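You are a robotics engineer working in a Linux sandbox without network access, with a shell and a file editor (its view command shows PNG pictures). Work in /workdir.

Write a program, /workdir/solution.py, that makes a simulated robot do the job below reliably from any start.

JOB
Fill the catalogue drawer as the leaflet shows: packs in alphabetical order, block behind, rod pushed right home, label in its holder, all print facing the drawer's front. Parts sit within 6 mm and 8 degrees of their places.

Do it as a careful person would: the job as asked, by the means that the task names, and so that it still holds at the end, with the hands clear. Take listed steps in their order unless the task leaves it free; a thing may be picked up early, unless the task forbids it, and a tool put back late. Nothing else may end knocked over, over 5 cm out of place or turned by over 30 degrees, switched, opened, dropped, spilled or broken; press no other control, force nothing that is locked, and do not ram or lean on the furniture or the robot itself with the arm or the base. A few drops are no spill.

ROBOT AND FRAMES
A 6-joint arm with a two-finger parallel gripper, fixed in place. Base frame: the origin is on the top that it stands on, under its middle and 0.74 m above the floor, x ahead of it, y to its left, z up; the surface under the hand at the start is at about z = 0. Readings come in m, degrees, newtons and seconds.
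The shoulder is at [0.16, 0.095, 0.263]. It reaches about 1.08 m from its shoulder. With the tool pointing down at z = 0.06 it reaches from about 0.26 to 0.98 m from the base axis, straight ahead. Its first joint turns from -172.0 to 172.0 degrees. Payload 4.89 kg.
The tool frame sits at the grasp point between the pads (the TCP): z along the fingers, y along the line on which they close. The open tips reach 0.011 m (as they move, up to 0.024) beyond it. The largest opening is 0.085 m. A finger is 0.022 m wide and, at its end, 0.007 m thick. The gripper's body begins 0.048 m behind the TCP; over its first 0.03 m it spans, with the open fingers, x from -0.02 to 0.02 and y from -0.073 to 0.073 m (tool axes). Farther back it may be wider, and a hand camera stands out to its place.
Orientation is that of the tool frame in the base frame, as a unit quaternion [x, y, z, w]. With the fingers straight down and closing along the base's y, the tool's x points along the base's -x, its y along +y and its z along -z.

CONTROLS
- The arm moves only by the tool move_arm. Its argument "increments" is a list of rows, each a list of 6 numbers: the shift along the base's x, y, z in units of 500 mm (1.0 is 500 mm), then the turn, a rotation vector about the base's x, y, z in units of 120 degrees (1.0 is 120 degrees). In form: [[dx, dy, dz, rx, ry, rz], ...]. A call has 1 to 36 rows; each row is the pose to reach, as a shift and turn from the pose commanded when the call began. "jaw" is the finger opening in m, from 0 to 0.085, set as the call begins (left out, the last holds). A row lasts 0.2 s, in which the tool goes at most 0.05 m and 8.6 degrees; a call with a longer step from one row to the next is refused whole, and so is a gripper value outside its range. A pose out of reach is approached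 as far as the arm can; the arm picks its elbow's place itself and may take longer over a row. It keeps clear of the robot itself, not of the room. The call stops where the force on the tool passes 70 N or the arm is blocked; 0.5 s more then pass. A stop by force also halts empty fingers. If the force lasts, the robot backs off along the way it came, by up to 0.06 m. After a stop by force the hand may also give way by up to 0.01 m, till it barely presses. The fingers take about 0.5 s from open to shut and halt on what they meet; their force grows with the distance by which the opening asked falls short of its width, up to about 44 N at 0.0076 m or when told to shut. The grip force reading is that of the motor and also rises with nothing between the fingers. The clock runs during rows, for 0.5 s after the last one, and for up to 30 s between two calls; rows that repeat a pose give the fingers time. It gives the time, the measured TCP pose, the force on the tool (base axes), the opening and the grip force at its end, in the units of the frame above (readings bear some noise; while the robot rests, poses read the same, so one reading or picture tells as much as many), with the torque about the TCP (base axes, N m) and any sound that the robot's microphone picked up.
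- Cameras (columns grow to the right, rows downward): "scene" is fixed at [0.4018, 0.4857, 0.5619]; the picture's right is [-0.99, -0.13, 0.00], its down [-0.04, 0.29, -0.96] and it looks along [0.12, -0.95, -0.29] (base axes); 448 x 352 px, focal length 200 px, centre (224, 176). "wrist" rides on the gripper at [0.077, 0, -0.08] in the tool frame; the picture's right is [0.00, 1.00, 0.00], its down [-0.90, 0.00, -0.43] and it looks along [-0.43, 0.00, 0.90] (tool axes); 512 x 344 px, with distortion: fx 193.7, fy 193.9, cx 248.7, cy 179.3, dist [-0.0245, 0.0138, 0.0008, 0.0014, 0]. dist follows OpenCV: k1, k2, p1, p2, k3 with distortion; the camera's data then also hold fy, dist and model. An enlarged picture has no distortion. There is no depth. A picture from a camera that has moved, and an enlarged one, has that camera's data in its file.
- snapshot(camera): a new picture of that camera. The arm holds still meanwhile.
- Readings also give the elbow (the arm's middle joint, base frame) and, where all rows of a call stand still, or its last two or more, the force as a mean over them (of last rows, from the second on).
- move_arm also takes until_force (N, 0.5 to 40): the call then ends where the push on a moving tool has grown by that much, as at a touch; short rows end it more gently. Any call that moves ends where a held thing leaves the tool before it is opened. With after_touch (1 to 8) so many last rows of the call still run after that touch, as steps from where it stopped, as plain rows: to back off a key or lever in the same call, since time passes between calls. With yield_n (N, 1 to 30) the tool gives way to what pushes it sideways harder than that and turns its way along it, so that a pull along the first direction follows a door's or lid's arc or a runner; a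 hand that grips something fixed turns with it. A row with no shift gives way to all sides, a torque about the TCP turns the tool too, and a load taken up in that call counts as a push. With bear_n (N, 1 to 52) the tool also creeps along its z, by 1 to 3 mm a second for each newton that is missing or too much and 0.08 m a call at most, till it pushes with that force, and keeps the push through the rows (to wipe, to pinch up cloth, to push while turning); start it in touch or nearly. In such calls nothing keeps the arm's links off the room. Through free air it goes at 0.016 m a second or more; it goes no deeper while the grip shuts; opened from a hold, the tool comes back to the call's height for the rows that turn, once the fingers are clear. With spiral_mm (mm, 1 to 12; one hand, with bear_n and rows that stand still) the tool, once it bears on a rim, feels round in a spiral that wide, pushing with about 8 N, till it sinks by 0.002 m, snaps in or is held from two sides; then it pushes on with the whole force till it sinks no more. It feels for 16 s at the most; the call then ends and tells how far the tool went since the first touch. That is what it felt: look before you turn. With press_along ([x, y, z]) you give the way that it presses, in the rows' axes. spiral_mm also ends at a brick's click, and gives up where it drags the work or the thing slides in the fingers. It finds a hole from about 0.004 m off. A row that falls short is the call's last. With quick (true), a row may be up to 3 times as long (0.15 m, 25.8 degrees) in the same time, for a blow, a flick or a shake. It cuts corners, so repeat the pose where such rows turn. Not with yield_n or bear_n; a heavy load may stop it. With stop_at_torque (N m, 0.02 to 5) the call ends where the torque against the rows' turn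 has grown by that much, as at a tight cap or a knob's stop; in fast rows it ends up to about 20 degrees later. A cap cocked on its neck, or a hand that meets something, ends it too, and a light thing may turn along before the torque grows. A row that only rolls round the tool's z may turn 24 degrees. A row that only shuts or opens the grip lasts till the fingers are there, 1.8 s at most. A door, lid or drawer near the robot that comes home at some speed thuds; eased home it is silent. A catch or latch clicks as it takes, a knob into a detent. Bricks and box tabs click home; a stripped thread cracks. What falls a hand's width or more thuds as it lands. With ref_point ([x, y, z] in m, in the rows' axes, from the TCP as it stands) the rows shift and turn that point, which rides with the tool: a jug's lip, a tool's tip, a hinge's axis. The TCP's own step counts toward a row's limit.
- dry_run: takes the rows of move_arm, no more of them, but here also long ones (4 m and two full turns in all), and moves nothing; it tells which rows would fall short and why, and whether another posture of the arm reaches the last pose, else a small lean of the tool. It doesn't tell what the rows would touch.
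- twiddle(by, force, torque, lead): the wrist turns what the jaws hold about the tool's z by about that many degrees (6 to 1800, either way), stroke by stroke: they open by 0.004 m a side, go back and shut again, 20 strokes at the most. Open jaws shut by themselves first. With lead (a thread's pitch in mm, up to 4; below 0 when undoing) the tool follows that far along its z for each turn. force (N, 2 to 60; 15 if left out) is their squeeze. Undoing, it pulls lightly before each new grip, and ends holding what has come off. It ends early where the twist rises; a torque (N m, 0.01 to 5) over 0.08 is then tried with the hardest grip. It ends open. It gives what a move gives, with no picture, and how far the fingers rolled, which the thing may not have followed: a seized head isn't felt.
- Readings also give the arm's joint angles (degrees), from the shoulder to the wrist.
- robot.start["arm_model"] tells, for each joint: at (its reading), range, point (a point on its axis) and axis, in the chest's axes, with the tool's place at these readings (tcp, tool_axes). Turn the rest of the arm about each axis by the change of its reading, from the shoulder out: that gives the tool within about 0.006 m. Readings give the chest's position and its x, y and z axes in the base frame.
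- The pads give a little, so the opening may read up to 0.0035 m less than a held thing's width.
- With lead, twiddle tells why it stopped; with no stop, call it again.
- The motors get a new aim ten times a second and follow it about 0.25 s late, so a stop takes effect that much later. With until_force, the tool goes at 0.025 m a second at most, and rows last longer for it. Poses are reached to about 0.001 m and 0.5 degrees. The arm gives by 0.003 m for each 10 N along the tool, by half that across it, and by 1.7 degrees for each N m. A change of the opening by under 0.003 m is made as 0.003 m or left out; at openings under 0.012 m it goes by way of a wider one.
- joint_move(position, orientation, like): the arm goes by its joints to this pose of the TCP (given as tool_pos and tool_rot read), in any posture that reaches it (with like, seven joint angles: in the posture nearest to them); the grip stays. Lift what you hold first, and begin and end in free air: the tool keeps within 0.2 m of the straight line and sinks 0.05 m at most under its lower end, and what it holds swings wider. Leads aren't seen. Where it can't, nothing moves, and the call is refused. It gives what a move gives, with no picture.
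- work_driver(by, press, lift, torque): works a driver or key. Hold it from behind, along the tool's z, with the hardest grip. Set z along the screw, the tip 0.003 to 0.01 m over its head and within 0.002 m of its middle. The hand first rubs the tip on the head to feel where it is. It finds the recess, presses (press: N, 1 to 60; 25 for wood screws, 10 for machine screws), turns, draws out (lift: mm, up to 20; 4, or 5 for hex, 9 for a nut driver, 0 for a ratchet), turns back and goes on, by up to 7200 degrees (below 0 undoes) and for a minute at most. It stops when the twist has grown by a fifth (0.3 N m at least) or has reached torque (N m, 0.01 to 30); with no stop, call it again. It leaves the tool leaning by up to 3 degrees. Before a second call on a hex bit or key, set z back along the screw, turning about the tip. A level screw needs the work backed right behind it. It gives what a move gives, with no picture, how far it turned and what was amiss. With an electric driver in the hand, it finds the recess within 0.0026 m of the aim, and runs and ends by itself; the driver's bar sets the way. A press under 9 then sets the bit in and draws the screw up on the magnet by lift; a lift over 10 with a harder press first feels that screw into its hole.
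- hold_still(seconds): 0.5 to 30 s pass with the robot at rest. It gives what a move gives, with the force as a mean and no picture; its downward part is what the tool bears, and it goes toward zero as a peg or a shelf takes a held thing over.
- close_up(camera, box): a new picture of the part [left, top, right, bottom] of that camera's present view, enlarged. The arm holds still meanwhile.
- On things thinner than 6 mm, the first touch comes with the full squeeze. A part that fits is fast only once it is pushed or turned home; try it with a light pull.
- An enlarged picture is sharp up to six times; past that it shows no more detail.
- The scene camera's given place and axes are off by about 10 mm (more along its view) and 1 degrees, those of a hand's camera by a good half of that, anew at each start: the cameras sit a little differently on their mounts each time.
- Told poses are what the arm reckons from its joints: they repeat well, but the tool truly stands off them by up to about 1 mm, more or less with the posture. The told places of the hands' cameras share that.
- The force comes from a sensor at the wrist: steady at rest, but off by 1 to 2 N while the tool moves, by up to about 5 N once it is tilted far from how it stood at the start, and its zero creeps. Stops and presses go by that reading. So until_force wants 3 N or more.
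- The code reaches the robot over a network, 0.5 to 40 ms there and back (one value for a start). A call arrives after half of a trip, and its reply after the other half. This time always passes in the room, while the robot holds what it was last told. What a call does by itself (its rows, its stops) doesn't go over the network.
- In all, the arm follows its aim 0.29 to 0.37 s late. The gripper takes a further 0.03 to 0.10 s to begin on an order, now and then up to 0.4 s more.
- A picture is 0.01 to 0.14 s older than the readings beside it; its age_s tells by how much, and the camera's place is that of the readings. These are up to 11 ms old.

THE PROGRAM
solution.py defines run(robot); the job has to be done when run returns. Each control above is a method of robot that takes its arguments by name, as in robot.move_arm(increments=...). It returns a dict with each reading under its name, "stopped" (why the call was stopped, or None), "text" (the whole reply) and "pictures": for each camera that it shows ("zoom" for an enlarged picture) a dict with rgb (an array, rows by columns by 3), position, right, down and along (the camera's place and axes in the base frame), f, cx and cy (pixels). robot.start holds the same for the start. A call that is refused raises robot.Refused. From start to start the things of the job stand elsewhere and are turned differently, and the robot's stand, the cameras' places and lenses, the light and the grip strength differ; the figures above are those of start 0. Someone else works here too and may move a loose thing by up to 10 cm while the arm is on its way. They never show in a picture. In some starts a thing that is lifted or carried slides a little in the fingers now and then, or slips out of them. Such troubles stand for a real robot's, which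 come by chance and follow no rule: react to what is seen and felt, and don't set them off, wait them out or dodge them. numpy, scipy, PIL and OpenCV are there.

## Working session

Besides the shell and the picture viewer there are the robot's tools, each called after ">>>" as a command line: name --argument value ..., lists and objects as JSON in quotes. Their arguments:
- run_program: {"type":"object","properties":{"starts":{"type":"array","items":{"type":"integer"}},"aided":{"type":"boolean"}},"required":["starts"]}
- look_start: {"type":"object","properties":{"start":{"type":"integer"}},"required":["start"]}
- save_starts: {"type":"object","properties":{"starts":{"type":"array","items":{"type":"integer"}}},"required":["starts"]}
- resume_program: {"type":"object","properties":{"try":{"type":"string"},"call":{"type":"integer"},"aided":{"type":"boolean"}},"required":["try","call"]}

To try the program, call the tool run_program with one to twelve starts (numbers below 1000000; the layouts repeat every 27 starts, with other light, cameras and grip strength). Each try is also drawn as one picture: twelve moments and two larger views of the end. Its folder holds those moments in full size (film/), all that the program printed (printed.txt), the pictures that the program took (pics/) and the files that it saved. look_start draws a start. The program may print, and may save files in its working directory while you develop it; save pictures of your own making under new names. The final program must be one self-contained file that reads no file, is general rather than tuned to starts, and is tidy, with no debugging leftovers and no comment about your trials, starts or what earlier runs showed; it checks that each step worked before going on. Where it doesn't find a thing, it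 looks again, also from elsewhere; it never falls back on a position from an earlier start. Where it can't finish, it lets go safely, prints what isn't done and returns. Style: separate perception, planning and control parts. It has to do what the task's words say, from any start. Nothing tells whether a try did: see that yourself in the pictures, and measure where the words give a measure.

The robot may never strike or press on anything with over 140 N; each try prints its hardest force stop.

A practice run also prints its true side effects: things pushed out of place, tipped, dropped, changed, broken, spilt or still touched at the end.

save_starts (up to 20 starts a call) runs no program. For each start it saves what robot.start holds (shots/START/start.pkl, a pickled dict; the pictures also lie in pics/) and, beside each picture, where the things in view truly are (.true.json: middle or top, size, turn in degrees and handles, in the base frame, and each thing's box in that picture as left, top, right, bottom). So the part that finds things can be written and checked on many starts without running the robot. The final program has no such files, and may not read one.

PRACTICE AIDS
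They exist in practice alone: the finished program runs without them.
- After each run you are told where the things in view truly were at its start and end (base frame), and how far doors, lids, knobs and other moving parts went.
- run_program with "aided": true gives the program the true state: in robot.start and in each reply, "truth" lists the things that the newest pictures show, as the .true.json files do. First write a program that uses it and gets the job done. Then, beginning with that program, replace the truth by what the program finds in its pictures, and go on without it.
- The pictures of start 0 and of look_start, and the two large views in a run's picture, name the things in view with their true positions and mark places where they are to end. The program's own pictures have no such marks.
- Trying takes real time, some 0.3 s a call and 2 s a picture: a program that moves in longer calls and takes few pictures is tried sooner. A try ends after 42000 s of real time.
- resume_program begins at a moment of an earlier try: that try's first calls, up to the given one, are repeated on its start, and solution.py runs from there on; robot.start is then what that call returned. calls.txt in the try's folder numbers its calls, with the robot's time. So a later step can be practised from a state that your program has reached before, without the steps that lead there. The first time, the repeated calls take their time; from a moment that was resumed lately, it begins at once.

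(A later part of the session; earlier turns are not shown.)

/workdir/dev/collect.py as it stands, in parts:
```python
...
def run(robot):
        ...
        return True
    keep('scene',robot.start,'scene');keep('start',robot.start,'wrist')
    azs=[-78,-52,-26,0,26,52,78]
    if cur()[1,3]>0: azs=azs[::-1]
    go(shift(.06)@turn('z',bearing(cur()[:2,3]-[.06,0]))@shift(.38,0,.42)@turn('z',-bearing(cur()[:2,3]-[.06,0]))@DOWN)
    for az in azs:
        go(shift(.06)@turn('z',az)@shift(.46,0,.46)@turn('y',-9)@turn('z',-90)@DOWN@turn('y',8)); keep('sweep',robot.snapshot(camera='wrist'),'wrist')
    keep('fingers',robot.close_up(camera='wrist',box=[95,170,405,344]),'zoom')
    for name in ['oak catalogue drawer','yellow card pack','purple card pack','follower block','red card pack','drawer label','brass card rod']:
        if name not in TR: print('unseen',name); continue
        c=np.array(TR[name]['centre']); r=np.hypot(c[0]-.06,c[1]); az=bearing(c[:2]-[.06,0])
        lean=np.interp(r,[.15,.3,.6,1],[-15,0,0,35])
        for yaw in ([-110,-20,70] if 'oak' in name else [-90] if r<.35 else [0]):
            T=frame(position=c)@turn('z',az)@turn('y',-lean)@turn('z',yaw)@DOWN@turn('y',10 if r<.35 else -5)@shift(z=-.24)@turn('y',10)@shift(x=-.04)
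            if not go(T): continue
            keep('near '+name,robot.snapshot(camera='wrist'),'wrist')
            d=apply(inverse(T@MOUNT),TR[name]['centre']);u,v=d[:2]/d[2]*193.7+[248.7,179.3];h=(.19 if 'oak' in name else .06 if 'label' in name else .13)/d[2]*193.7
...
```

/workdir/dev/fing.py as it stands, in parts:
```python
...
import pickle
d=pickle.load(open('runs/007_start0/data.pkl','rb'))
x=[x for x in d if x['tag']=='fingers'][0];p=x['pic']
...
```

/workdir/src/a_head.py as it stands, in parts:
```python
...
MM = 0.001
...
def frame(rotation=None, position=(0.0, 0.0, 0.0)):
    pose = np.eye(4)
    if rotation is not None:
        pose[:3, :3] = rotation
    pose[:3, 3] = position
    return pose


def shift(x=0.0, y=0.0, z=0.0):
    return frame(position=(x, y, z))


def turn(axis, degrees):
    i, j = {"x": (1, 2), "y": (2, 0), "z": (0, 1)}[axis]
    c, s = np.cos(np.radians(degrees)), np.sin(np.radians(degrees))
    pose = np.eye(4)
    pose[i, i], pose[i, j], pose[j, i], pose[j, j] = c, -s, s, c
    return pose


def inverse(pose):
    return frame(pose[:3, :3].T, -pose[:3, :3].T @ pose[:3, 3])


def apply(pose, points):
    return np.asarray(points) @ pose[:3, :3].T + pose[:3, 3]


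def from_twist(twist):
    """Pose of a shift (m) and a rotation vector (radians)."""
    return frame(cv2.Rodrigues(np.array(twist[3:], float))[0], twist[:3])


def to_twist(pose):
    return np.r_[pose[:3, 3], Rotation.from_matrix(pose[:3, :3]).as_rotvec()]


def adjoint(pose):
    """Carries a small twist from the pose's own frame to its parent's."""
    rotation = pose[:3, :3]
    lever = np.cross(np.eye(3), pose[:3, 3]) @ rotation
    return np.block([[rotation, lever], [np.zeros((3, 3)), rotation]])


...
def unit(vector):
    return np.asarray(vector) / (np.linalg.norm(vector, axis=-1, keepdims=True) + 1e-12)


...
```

View /workdir/pics/m.png

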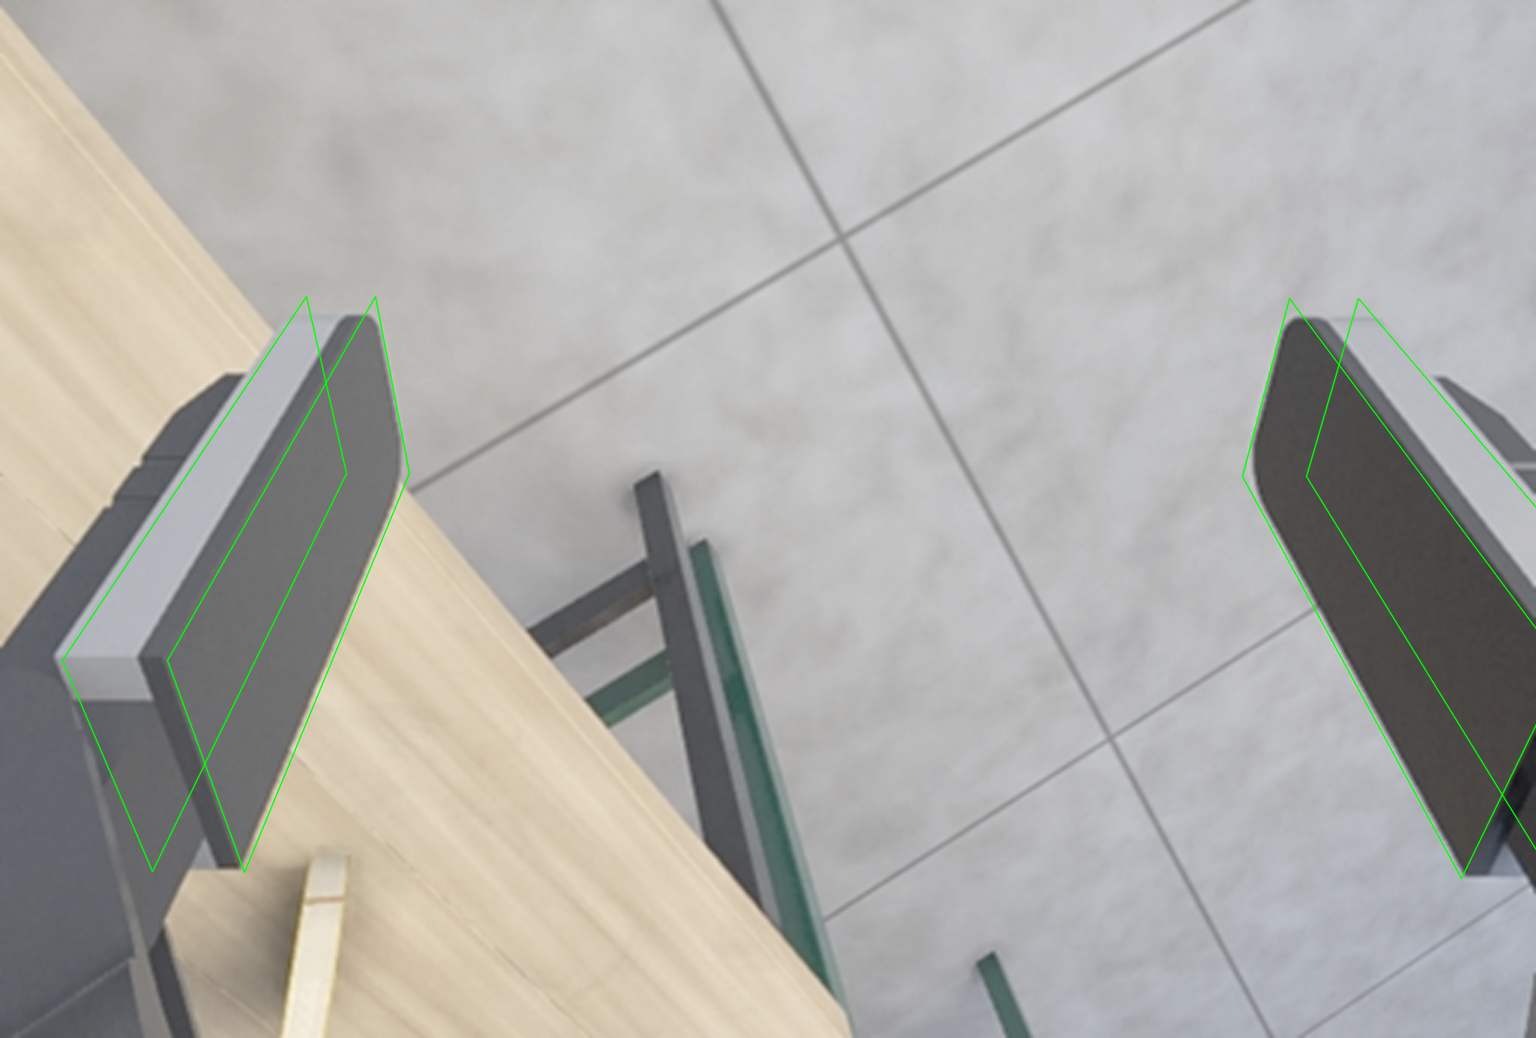

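```bash
cd /workdir; cat > src/b_shapes.py <<'E'


# ============================================================================
# Shapes. Drawn in millimetres: x is the long side, print faces -y, z is up.
# ============================================================================

class Shape:
    """Solid boxes, outline points and coloured surface spots of a rigid thing."""

    def __init__(self, spacing):
        self.spacing = spacing
        self.solids = np.zeros((0, 2, 3))
        self.points, self.tangents = np.zeros((0, 3)), np.zeros((0, 3))
        self.radii, self.glossy = np.zeros(0), np.zeros(0, bool)
        self.spots, self.materials = np.zeros((0, 3)), []

    def line(self, start, end, radii=(0, 0), glossy=False, spacing=None):
        start, end = np.array(start, float), np.array(end, float)
        count = max(1, round(np.linalg.norm(end - start) / (spacing or self.spacing)))
        share = (np.arange(count) + 0.5) / count
        self.points = np.vstack([self.points, (start + np.outer(share, end - start)) * MM])
        self.tangents = np.vstack([self.tangents, np.tile(unit(end - start), (count, 1))])
        self.radii = np.r_[self.radii, (radii[0] + share * (radii[1] - radii[0])) * MM]
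        self.glossy = np.r_[self.glossy, np.full(count, glossy)]

    def path(self, *corners, **style):
        for start, end in zip(corners, corners[1:]):
            self.line(start, end, **style)

    def solid(self, xs, ys, zs):
        self.solids = np.vstack([self.solids, [np.sort(np.array([xs, ys, zs], float)).T * MM]])
        return self

    def box(self, xs, ys, zs, **style):
        self.solid(xs, ys, zs)
        for i, j in itertools.product((0, 1), repeat=2):
            self.line((xs[0], ys[i], zs[j]), (xs[1], ys[i], zs[j]), **style)
            self.line((xs[i], ys[0], zs[j]), (xs[i], ys[1], zs[j]), **style)
            self.line((xs[i], ys[j], zs[0]), (xs[i], ys[j], zs[1]), **style)

    def ring(self, y, z, radius, count=10):
        angles = np.linspace(0, 2 * np.pi, count + 1)
        radius /= np.cos(np.pi / count)
        self.path(*[(radius * np.cos(a), y, z + radius * np.sin(a)) for a in angles], spacing=4 * radius)

    def barrel(self, start, end, first, last, spacing=None):
        """Both flanks of a round brass piece with these radii at its ends."""
        for side in (-1, 1):
            self.line(start, end, (side * first, side * last), True, spacing)

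    def paint(self, material, xs, ys, zs):
        spots = np.array(list(itertools.product(xs, ys, zs))) * MM
        self.spots = np.vstack([self.spots, spots])
        self.materials += [material] * len(spots)

    @property
    def corners(self):
        return np.array(list(itertools.product(*zip(self.solids[:, 0].min(0), self.solids[:, 1].max(0)))))

    @property
    def middle(self):
        return self.corners.mean(0)

    @property
    def radius(self):
        return np.linalg.norm(self.corners[0] - self.middle)


PACK_COLOURS = ("red", "yellow", "green", "blue", "purple")  # A-D, E-H, I-M, N-R, S-Z
PACK_THICKNESS, PACK_HEIGHT, BLOCK_HEIGHT = 24 * MM, 76 * MM, 96 * MM
FLOOR, INNER_FRONT, INNER_BACK, FRONT_HEIGHT = 6 * MM, 18 * MM, 169.3 * MM, 96 * MM
HOLE_HEIGHT, HOLDER_SEAT, HOLDER_MIDDLE = 17 * MM, 65 * MM, -1.85 * MM
ROD_HALF, KNOB_LENGTH, LABEL_HEIGHT = 96.5 * MM, 20 * MM, 32 * MM


def pack_shape(rank):
    """The tab on the front cover steps to the right with the pack's rank in the alphabet."""
    shape, colour, tab = Shape(4), PACK_COLOURS[rank], -50 + 25 * rank
    shape.box((-62.5, 62.5), (-12, 12), (0, 76))
    shape.solid((tab - 12.4, tab + 12.4), (-12, -9.8), (75, 92))
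    for y in (-12, -9.8):
        shape.path((tab - 12.4, y, 76), (tab - 12.4, y, 92), (tab + 12.4, y, 92), (tab + 12.4, y, 76))
    for side in (-1, 1):
        y = side * 10.5
        shape.path((-62.5, y, 0), (-62.5, y, 76), (62.5, y, 76), (62.5, y, 0))
        shape.ring(side * 12, 11, 4, 8)
    for z in (27, 31):
        shape.path((-62.6, -12, z), (62.6, -12, z), (62.6, 12, z), (-62.6, 12, z), (-62.6, -12, z), spacing=8)
    shape.path((-27.7, -12, 38.7), (27.7, -12, 38.7), (27.7, -12, 68.8), (-27.7, -12, 68.8), (-27.7, -12, 38.7))
    shape.paint("cards", range(-56, 57, 14), (-4, 4), [76])
    shape.paint("cards", (-62.5, 62.5), [0], (15, 45, 65))
    shape.paint(colour, (-55, -40, 40, 55), (-12, 12), (15, 42, 55, 68))
    shape.paint(colour, (-24, 24), [12], (43, 50, 57, 64))
    shape.paint("paper", (-24, 24), [-12], (43, 50, 57, 64))
    shape.paint(colour, (tab - 6, tab + 6), [-9.8], (81, 87))
    return shape


def block_shape():
    shape = Shape(4)
    shape.box((-62.5, 62.5), (-12, 12), (0, 52))
    shape.box((-15.6, 15.6), (-7.6, 7.6), (52, 95.6), glossy=True)
    shape.paint("walnut", (-55, -42, -28, 28, 42, 55), (-5, 5), [52])
    shape.paint("walnut", range(-54, 55, 27), (-12, 12), (20, 42))
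    shape.paint("brass", (-9, 0, 9), [0], [96])
    shape.paint("brass", (-8, 8), (-8, 8), (62, 74, 86))
    shape.paint("brass", (-16, 16), [0], (62, 74, 86))
    return shape


def drawer_shape():
    """The origin is at the foot of the front's outer face."""
    shape = Shape(6)
    shape.box((-76, 76), (0, 18), (0, 96), spacing=4)
    shape.box((-65, 65), (169.3, 177.3), (0, 58))
    shape.solid((-66, 66), (17, 170), (0, 5.5))
    shape.path((-65, 18, 5.5), (65, 18, 5.5), (65, 169.3, 5.5), (-65, 169.3, 5.5), (-65, 18, 5.5), spacing=12)
    shape.box((-30, 30), (-5.4, 0), (61, 65))
    for side in (-1, 1):
        shape.box((side * 65, side * 72), (18, 177.3), (0, 58))
        shape.box((side * 30, side * 34), (-5.4, 0), (65, 95), spacing=4)
        shape.box((side * 25, side * 30), (-5.4, -3.7), (65, 94))
    shape.solid((-8, 8), (-22, -12), (40, 56))
    shape.ring(-19, 48, 10, 12)
    shape.ring(-0.2, 17, 7, 12)
    shape.ring(-0.2, 17, 3.15, 8)
    shape.paint("front", range(-66, 67, 12), [9], [96])
    shape.paint("front", (-64, -48, 48, 64), [0], (25, 50, 75))
    shape.paint("front", (-50, -20, 20, 50), [18], (65, 85))
    shape.paint("oak", (-68.5, 68.5), range(30, 170, 25), [58])
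    shape.paint("oak", range(-50, 51, 25), [173.3], [58])
    shape.paint("oak", (-35, 0, 35), (55, 95, 135), [6])
    shape.paint("brass", (-3, 3), [-17], [57.5])
    return shape


def rod_shape():
    """The point is at +x, the knob at -x."""
    shape = Shape(2.5)
    shape.solid((-96.5, -76.5), (-5.5, 5.5), (-5.5, 5.5))
    shape.solid((-76.5, 96.5), (-0.4, 0.4), (-0.4, 0.4))
    shape.barrel((-94.5, 0, 0), (-78.5, 0, 0), 8, 8, 1.2)
    shape.barrel((-75, 0, 0), (90.5, 0, 0), 2.5, 2.5)
    shape.barrel((90.5, 0, 0), (96.5, 0, 0), 2.5, 0.7, 0.7)
    shape.paint("brass", range(-70, 93, 9), [0], [0.5])
    shape.paint("brass", (-92, -87, -82), (-4.5, 0, 4.5), [6])
    return shape


def rest_shape():
    shape = Shape(4)
    shape.box((-70, 70), (-17, 17), (0, 6))
    for end in (-1, 1):
        shape.solid((end * 60, end * 67), (-9, 9), (6, 17.4))
        for side in (-1, 1):
            shape.box((end * 60, end * 67), (side * 3.2, side * 9), (6, 23))
    shape.paint("brown", range(-54, 55, 18), (-11, 11), [6])
    return shape


def label_shape():
    shape = Shape(2)
    shape.box((-29, 29), (-1, 1), (0, 32))
    shape.paint("cards", range(-24, 25, 8), [0], [32])
    shape.paint("paper", (-26, 26), [-1], (10, 15, 20))
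    shape.paint("red", (-20, 0, 20), [-1], [29.5])
    shape.paint("kraft", (-26, 0, 26), [1], (12, 20, 28))
    return shape


def stand_shape():
    shape = Shape(3)
    shape.box((-24, 24), (-16, 16), (0, 5.5))
    for side in (-1, 1):
        shape.box((-24, 24), (side * 1.3, side * 9), (5.5, 12.7))
    shape.paint("brown", (-18, -6, 6, 18), (-12, 12), [5.5])
    shape.paint("brown", (-18, -6, 6, 18), (-6, 6), [12.7])
    return shape


def leaflet_shape():
    """The sheet lies in z = 0; the solid also stands for the easel under it."""
    shape = Shape(12).solid((-210, 210), (-163, 163), (-160, 0))
    shape.path((-210, -163, 0), (210, -163, 0), (210, 163, 0), (-210, 163, 0), (-210, -163, 0))
    shape.paint("paper", range(-200, 201, 50), (-155, -65, 25, 155), [0])
    return shape


def tip_reach(gap):
    """How far the fingertips stand beyond the TCP at this opening."""
    return np.sqrt(0.0571 ** 2 - (gap / 2 - 0.0058) ** 2) - 0.0328


def hand_shape(gap):
    """The gripper in the tool frame, with the edges of its pads."""
    shape, half, tip = Shape(1.5), gap / 2 / MM + 0.2, tip_reach(gap) / MM
    for side in (-1, 1):
        shape.solid((-11, 11), (side * half, side * (half + 6.7)), (tip - 37.5, tip))
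        shape.solid((-8, 8), (side * (half + 6), side * (half + 15)), (tip - 45, tip - 5))
        shape.solid((-20, 20), (side * half, side * (half + 36)), (-75, tip - 38))
        shape.solid((-20, 20), (side * min(half, half / 2 + 4), side * 74), (-90, tip - 55))
        shape.line((-11, side * half, tip - 36), (-11, side * half, tip - 4))
        shape.line((-8, side * half, tip - 0.2), (8, side * half, tip - 0.2), spacing=0.8)
        shape.line((11, side * (half + 1.55), tip - 30), (11, side * (half + 1.55), tip - 4))
        shape.line((11, side * (half + 6.7), tip - 30), (11, side * (half + 6.7), tip - 4))
    return shape.solid((-20, 20), (-30, 30), (-90, -47))


class Thing:
    """A named thing, the ways in which it rests on the table, and where it was last seen."""

    def __init__(self, name, shape, marks, stances=(np.eye(4),)):
        self.name, self.shape, self.marks, self.stances = name, shape, marks, stances
        self.pose = None

    @property
    def middle(self):
        return apply(self.pose, self.shape.middle)


class World:
    """Everything on the table that the job is about."""

    def __init__(self):
        self.drawer = Thing("drawer", drawer_shape(), ("front", "oak"))
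        self.packs = [Thing(f"{colour} pack", pack_shape(rank), (colour,))
                      for rank, colour in enumerate(PACK_COLOURS)]
        self.block = Thing("block", block_shape(), ("walnut",))
        self.rod = Thing("rod", rod_shape(), ("brass",), (shift(z=20 * MM), shift(z=5.3 * MM) @ turn("y", 1.85)))
        self.rest = Thing("rod rest", rest_shape(), ("brown",))
        self.label = Thing("label", label_shape(), ("paper", "kraft"), (shift(z=6 * MM),))
        self.stand = Thing("label stand", stand_shape(), ("brown",))
        self.leaflet = Thing("leaflet", leaflet_shape(), ("paper",), (shift(z=0.133) @ turn("x", 54),))
        self.plinth = Thing("robot stand", Shape(10).solid((-140, 140), (-210, 140), (78, 100)), ())
        self.plinth.shape.solid((-5, 125), (-65, 65), (100, 330))
        self.plinth.pose = np.eye(4)
        self.things = [self.leaflet, *self.packs, self.drawer, self.block, self.rest, self.rod,
                       self.stand, self.label, self.plinth]

    def solids(self, *but):
        return [(thing.pose, thing.shape.solids) for thing in self.things
                if thing.pose is not None and thing not in but]
E
cat > src/c_vision.py <<'E'


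# ============================================================================
# Perception
# ============================================================================

# Mean and spread of log brightness, log red/green and log blue/green, against the table's.
MATERIALS = {
#MAT#
}
MATERIAL_INDEX = {name: index for index, name in enumerate(MATERIALS)}
DIRECTIONS = 12


def hidden(points, eye, solids):
    """Which of the points lie behind one of the boxes, seen from the eye."""
    covered = np.zeros(len(points), bool)
    for pose, boxes in solids:
        back = inverse(pose)
        origin = apply(back, eye)
        rate = 1 / (apply(back, points) - origin + 1e-12)[:, None, :]
        near, far = (boxes[:, 0] + 1e-4 - origin) * rate, (boxes[:, 1] - 1e-4 - origin) * rate
        enter, leave = np.minimum(near, far).max(2), np.maximum(near, far).min(2)
        covered |= (np.maximum(enter, 0) < np.minimum(leave, 1)).any(1)
    return covered


class Lens:
    """The hand camera: its place on the tool, the true offset from that place, its colour cast."""

    def __init__(self, picture, tool):
        self.f, self.centre = picture["f"], np.array([picture["cx"], picture["cy"]])
        self.size = np.array(picture["rgb"].shape[1::-1])
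        self.mounts = [inverse(tool) @ self.told_pose(picture)]
        self.offset = np.eye(4)
        self.table_tone = np.zeros(3)

    @staticmethod
    def told_pose(picture):
        axes = np.array([picture["right"], picture["down"], picture["along"]]).T
        return frame(Rotation.from_matrix(axes).as_matrix(), picture["position"])

    @property
    def mount(self):
        return from_twist(np.mean([to_twist(mount) for mount in self.mounts[-12:]], axis=0)) @ self.offset

    def window(self, tool, points, border=0.012):
        """The part of the camera's view that holds these points, as a box for a close-up."""
        local = apply(inverse(tool @ self.mount), points)
        depth = np.maximum(local[:, 2:], 0.02)
        pixels = local[:, :2] / depth * self.f + self.centre
        low = np.clip((pixels - border * self.f / depth).min(0), 0, self.size)
        high = np.clip((pixels + border * self.f / depth).max(0), 0, self.size)
        half = self.size / 2 * np.clip(((high - low) / self.size).max(), 0.17, 1)
        middle = np.clip((low + high) / 2, half, self.size - half)
        return [int(round(value)) for value in np.r_[middle - half, middle + half]]

    def learn_table(self, shots):
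        """The table is the commonest warm colour in view."""
        tones = np.vstack([shot.tone[::4, ::4].reshape(-1, 3) for shot in shots])
        tones = tones[tones[:, 0] > np.percentile(tones[:, 0], 35)]
        warmth = tones[:, 1] - tones[:, 2]
        self.table_tone = np.median(tones[warmth > np.mean(np.percentile(warmth, [4, 90]))], axis=0)


class Shot:
    """One picture of the hand camera, free of distortion, with the hand's state at that time."""

    def __init__(self, picture, lens, tool, gap):
        self.lens, self.told, self.tool = lens, lens.told_pose(picture), tool
        self.hand = hand_shape(gap)
        self.f, self.centre = picture["f"], np.array([picture["cx"], picture["cy"]]) - 0.5
        rgb = np.asarray(picture["rgb"], np.float32)
        self.size = np.array(rgb.shape[1::-1])
        if picture.get("dist") is not None:
            given = np.array([[self.f, 0, self.centre[0]], [0, picture["fy"], self.centre[1]], [0, 0, 1]])
            square = given.copy()
            square[1, 1] = self.f
            maps = cv2.initUndistortRectifyMap(given, np.array(picture["dist"], float), None, square,
                                               tuple(self.size.tolist()), cv2.CV_32FC1)
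            rgb = cv2.remap(rgb, *maps, cv2.INTER_CUBIC, borderMode=cv2.BORDER_REPLICATE).clip(0)
        self.rgb = cv2.GaussianBlur(rgb, (0, 0), 0.6)
        self.tone = self.tone_of(self.rgb)
        self._distances = self._beliefs = None

    @staticmethod
    def tone_of(rgb):
        red, green, blue = np.moveaxis(np.log(rgb + 8), -1, 0)
        return np.stack([(red + green + blue) / 3, red - green, blue - green], axis=-1)

    @property
    def eye(self):
        return self.told @ self.lens.offset

    def project(self, points):
        local = apply(inverse(self.eye), points)
        return local[..., :2] / np.maximum(local[..., 2:], 1e-3) * self.f + self.centre

    def shows(self, points, solids=()):
        pixels = self.project(points)
        inside = np.all((pixels > 3) & (pixels < self.size - 4), axis=1)
        inside[inside] = ~hidden(points[inside], self.eye[:3, 3], [*solids, (self.tool, self.hand.solids)])
        return inside

    @property
    def distances(self):
        """For each edge direction, how many pixels away the nearest such edge is."""
        if self._distances is None:
            tone = cv2.GaussianBlur(self.tone, (0, 0), 0.7) * np.float32([1, 1.6, 1.3])
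            across, down = cv2.Scharr(tone, -1, 1, 0) / 32, cv2.Scharr(tone, -1, 0, 1) / 32
            xx, yy, xy = (across ** 2).sum(2), (down ** 2).sum(2), (across * down).sum(2)
            angle = 0.5 * np.arctan2(cv2.blur(2 * xy, (3, 3)), cv2.blur(xx - yy, (3, 3)))
            strength = np.sqrt(xx + yy)
            grain = cv2.medianBlur(np.clip(strength * 4000, 0, 255).astype(np.uint8), 31) / 4000
            strength = np.minimum(1000 * strength / np.clip(2 * grain, 0.012, 0.035), 30000)
            edges = cv2.Canny((strength * np.cos(angle)).astype(np.int16), (strength * np.sin(angle)).astype(np.int16),
                              1000, 1900, L2gradient=True) > 0
            turns = np.arange(DIRECTIONS) * np.pi / DIRECTIONS
            self._distances = np.array([
                cv2.distanceTransform(np.uint8(~(edges & (np.abs(np.sin(angle - a)) < 0.3))), cv2.DIST_L2, 3)
                for a in turns]).clip(0, 1000)
        return self._distances

    @property
    def beliefs(self):
        """For each material, how well each pixel's colour agrees with it, from 0 to 1."""
        if self._beliefs is None:
            tone = self.tone - self.lens.table_tone.astype(np.float32)
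            odds = np.array([(1 + (((tone - np.float32(mean)) / np.float32(spread)) ** 2).sum(2) / 6) ** -4.5
                             / np.float32(np.prod(spread)) for mean, spread in MATERIALS.values()])
            self._beliefs = np.sqrt(odds / odds.max(0))
        return self._beliefs


class Aspect:
    """What one shot can show of a shape near a given pose."""

    def __init__(self, shot, shape, pose, solids, most=None):
        self.shot = shot
        eye = apply(inverse(pose), shot.eye[:3, 3])
        outward = unit(np.cross(shape.tangents, shape.points - eye))
        points = shape.points + outward * shape.radii[:, None]
        solids = [*solids, (pose, shape.solids)]
        chosen = np.arange(len(points))[::1 + len(points) // (3 * most) if most else 1]
        chosen = chosen[shot.shows(apply(pose, points[chosen]), solids)]
        self.points, self.tangents, self.glossy = points[chosen], shape.tangents[chosen], shape.glossy[chosen]
        self.weights = np.linalg.norm(np.cross(self.tangents, unit(self.points - eye)), axis=1)
        seen = shot.shows(apply(pose, shape.spots), solids)
        self.spots = shape.spots[seen]
        self.materials = np.array([MATERIAL_INDEX[name] for name in shape.materials], int)[seen]
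        self.scale = shot.f / np.linalg.norm(eye - shape.middle)

    def _pixels(self, views, points):
        local = views[:, :3, :3] @ points.T + views[:, :3, 3:]
        return local[:, :2] / np.maximum(local[:, 2:], 1e-3) * self.shot.f + self.shot.centre[:, None]

    def _cells(self, pixels):
        cells = np.clip(pixels + 0.5, 0, self.shot.size[:, None] - 1).astype(int)
        return cells[:, 1], cells[:, 0]

    def tally(self, poses, tolerance):
        """For each pose: the sums of agreement with the picture's edges and with its colours."""
        views = inverse(self.shot.eye) @ poses
        pixels = self._pixels(views, self.points)
        run = self._pixels(views, self.points + MM * self.tangents) - pixels
        direction = np.rint(np.arctan2(run[:, 0], -run[:, 1]) / np.pi * DIRECTIONS).astype(int) % DIRECTIONS
        distance = self.shot.distances[(direction, *self._cells(pixels))]
        edges = np.maximum(0, 1 - distance / (2 + tolerance * self.scale)) @ self.weights
        colours = self.shot.beliefs[(self.materials, *self._cells(self._pixels(views, self.spots)))].sum(1)
        return np.array([edges, colours])

    def measure(self, pose, reach):
        """For each outline point: the way in pixels to the nearest edge, its weight, its rate per twist."""
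        view = inverse(self.shot.eye) @ pose
        local = apply(view, self.points)
        pixels = self._pixels(view[None], self.points)[0].T
        along = unit(self._pixels(view[None], self.points + 0.1 * MM * self.tangents)[0].T - pixels)
        normal = along[:, ::-1] * (1, -1)
        steps = np.arange(-np.ceil(reach) - 1.5, np.ceil(reach) + 1.6, 0.5)
        grid = (pixels[:, None, None] + normal[:, None, None] * steps[:, None, None]
                + along[:, None, None] * np.linspace(-2.4, 2.4, 5)[:, None]).reshape(len(pixels), -1, 2)
        strip = cv2.remap(self.shot.rgb, grid.astype(np.float32), None, cv2.INTER_CUBIC, borderMode=cv2.BORDER_REPLICATE)
        strip = strip.reshape(len(pixels), len(steps), -1, 3).mean(2).clip(0)
        plain = np.linalg.norm(strip[:, 2:] - strip[:, :-2], axis=2) / (strip.mean((1, 2))[:, None] + 40)
        tone = Shot.tone_of(strip)
        tinted = np.linalg.norm((tone[:, 2:] - tone[:, :-2])[..., 1:], axis=2)
        slope = np.where(self.glossy[:, None], tinted, plain)
        before, here, after = slope[:, :-2], slope[:, 1:-1], slope[:, 2:]
        offsets = steps[2:-2] + np.clip(0.25 * (after - before) / (2 * here - before - after + 1e-9), -0.25, 0.25)
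        firmness = here ** 2 / (here ** 2 + 0.04 ** 2 + (0.25 * slope.max(1, keepdims=True)) ** 2)
        merit = ((here >= before) & (here > after)) * firmness * np.exp(-1.5 * (offsets / reach) ** 2)
        rows, best = np.arange(len(pixels)), merit.argmax(1)
        pull = np.c_[normal, -(normal * local[:, :2]).sum(1) / local[:, 2]] * (self.shot.f / local[:, 2:])
        pull = pull @ view[:3, :3]
        return offsets[rows, best], merit[rows, best] * self.weights, np.c_[pull, np.cross(self.points, pull)]


def agreement(aspects, poses, tolerance):
    """From 0 to 1, how well the shape at each pose explains the shots."""
    edges, colours = sum(aspect.tally(poses, tolerance) for aspect in aspects)
    edges = edges / (sum(aspect.weights.sum() for aspect in aspects) + 4)
    spots = sum(len(aspect.spots) for aspect in aspects)
    return edges * (0.25 + 0.75 * (colours + 0.5) / (spots + 1))


def search(shots, shape, seeds, spans, solids=(), keep=3):
    """Coarse-to-fine search near each (pose, pivot) seed.

    spans tell how far the pose may be off, as a twist about the pivot, a frame on the shape.
    Returns the best (agreement, pose, pivot) of the most promising seeds, best first.
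    """
    spans = np.array(spans, float)
    lever = np.r_[1, 1, 1, [shape.radius] * 3]
    first = max((spans * lever).max() / 5, 0.4 * MM)
    counts = np.ceil(spans * lever / first - 1e-9).astype(int)
    grid = np.array(list(itertools.product(*[range(-n, n + 1) for n in counts]))) * spans / np.maximum(counts, 1)
    around = np.array(list(itertools.product(*[(-1, 0, 1) if n else (0,) for n in counts]))) / lever

    def rank(aspects, pose, pivot, twists, tolerance):
        moves = np.tile(np.eye(4), (len(twists), 1, 1))
        moves[:, :3, :3], moves[:, :3, 3] = Rotation.from_rotvec(twists[:, 3:]).as_matrix(), twists[:, :3]
        poses = pose @ pivot @ moves @ inverse(pivot)
        scores = agreement(aspects, poses, tolerance)
        order = np.argsort(-scores)[:14]
        return scores[order[0]], poses[order[0]], twists[order]

    def aspects_at(pose, most):
        return [Aspect(shot, shape, pose, solids, most) for shot in shots]

    rough = [(*rank(aspects_at(pose, 70), pose, pivot, grid, first), pose, pivot) for pose, pivot in seeds]
    found = []
    for _, best, twists, pose, pivot in sorted(rough, key=lambda entry: -entry[0])[:keep]:
        aspects, step = aspects_at(best, 200), first
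        while step * max(aspect.scale for aspect in aspects) > 0.8:
            step /= 2
            twists = np.unique((twists[:, None] + around * step).reshape(-1, 6).round(7), axis=0)
            _, best, twists = rank(aspects, pose, pivot, twists, step)
        found.append((agreement(aspects_at(best, None), best[None], 0)[0], best, pivot))
    return sorted(found, key=lambda entry: -entry[0])


def evidence(shot, shape, pose, solids, reach):
    """Normal equations for a twist of the pose that lays the outline on the shot's edges."""
    aspect = Aspect(shot, shape, pose, solids)
    if not len(aspect.points):
        return np.zeros((6, 6)), np.zeros(6)
    offsets, weights, rates = aspect.measure(pose, reach)
    weighted = rates.T * weights / 0.6 ** 2
    return weighted @ rates, weighted @ offsets


def refine(shots, shape, pose, pivot, spreads, solids=()):
    """The pose to a fraction of a pixel; spreads bound each part of a twist about the pivot."""
    carry = adjoint(pivot) * np.array(spreads)
    total = np.zeros(6)
    for reach in (3.0, 2.5, 2.0, 1.5, 1.5, 1.2, 1.2):
        parts = [evidence(shot, shape, pose, solids, reach) for shot in shots]
        matrix, vector = sum(part[0] for part in parts), sum(part[1] for part in parts)
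        step = np.linalg.solve(carry.T @ matrix @ carry + np.eye(6), carry.T @ vector - total)
        total += step
        pose = pose @ pivot @ from_twist(step * spreads) @ inverse(pivot)
    return pose


def on_table(way, angle):
    return np.array([way, way, 0, 0, 0, np.radians(angle)])


def calibrate_on_fingers(shot):
    """Shifts the camera on its mount till the pads are seen where they are."""
    lens = shot.lens
    seen = search([shot], shot.hand, [(shot.tool, np.eye(4))], [0.022, 0.016, 0.026, 0, 0, 0])[0][1]
    seen = refine([shot], shot.hand, seen, np.eye(4), [0.01] * 3 + [0.005] * 3)
    lens.offset = inverse(shot.told) @ shot.tool @ inverse(seen) @ shot.eye
E
cat > dev/lib.py <<'E'
import pickle,glob,re,time,os,json
def source(parts):
    return ''.join(open(f).read() for f in sorted(glob.glob('/workdir/src/[%s]_*.py'%parts)))
src=source(os.environ.get('PARTS','abcd'))
if '#MAT#' in src: src=src.replace('#MAT#','\n'.join(f'"{m}":((0,0,0),(1,1,1)),' for m in 'table red yellow green blue purple cards paper walnut brass front oak brown kraft'.split()))
exec(src)
np.set_printoptions(precision=2,suppress=True,linewidth=200)
NAMES={'drawer':'oak catalogue drawer','block':'follower block','rod':'brass card rod','rod rest':'rod rest','label':'drawer label','label stand':'slotted label stand','leaflet':'catalogue leaflet',**{f'{c} pack':f'{c} card pack' for c in PACK_COLOURS}}
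def true_pose(th,TR):
    t=TR.get(NAMES.get(th.name))
    if t is None: return None
    P=shift(*t['centre'][:2])@turn('z',t['yaw'])
    if th.name=='drawer': return P@shift(y=-.0777)
    if th.name=='rod': return P@turn('z',90)@th.stances[t['centre'][2]<.01]
    return P@th.stances[0]
def load(run):
    d=pickle.load(open(run+'/data.pkl','rb'));TR={}
    for x in d:
        for t in x['truth']: TR[t['name']]=t
    lens=Lens(d[1]['pic'],d[1]['tool']);S=[]
    for x in d[1:]:
        s=Shot(x['pic'],lens,x['tool'],x['gap']);s.tag=x['tag'];S.append(s);lens.mounts.append(inverse(s.tool)@s.told)
    lens.learn_table([s for s in S if s.tag=='sweep'])
    return lens,S,TR
def tw(P): x=to_twist(P);return np.r_[x[:3]*1000,np.degrees(x[3:])]
def draw(shot,items,solids=(),k=1):
    im=cv2.resize(np.clip(shot.rgb,0,255).astype('u1'),None,fx=k,fy=k,interpolation=cv2.INTER_CUBIC)
    for shape,pose in items:
        if pose is None: continue
        a=Aspect(shot,shape,pose,solids)
        for u in (shot.project(apply(pose,a.points))+.5)*k-.5: cv2.circle(im,tuple(np.round(u*16).astype(int)),8,(0,255,0),-1,cv2.LINE_AA,4)
    return im
def save(T,cols,name='/workdir/pics/m.png'):
    h=max(t.shape[0] for t in T);w=max(t.shape[1] for t in T)
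    T=[np.pad(t,((0,h-t.shape[0]),(0,w-t.shape[1]),(0,0))) for t in T];T+=[T[0]*0]*(-len(T)%cols)
    cv2.imwrite(name,np.vstack([np.hstack(T[i:i+cols]) for i in range(0,len(T),cols)])[...,::-1])
RUNS=['/workdir/runs/007_start0']+[os.path.dirname(f) for f in sorted(glob.glob('/workdir/runs/009*/data.pkl'))]
E
```

```text
(no output)
```

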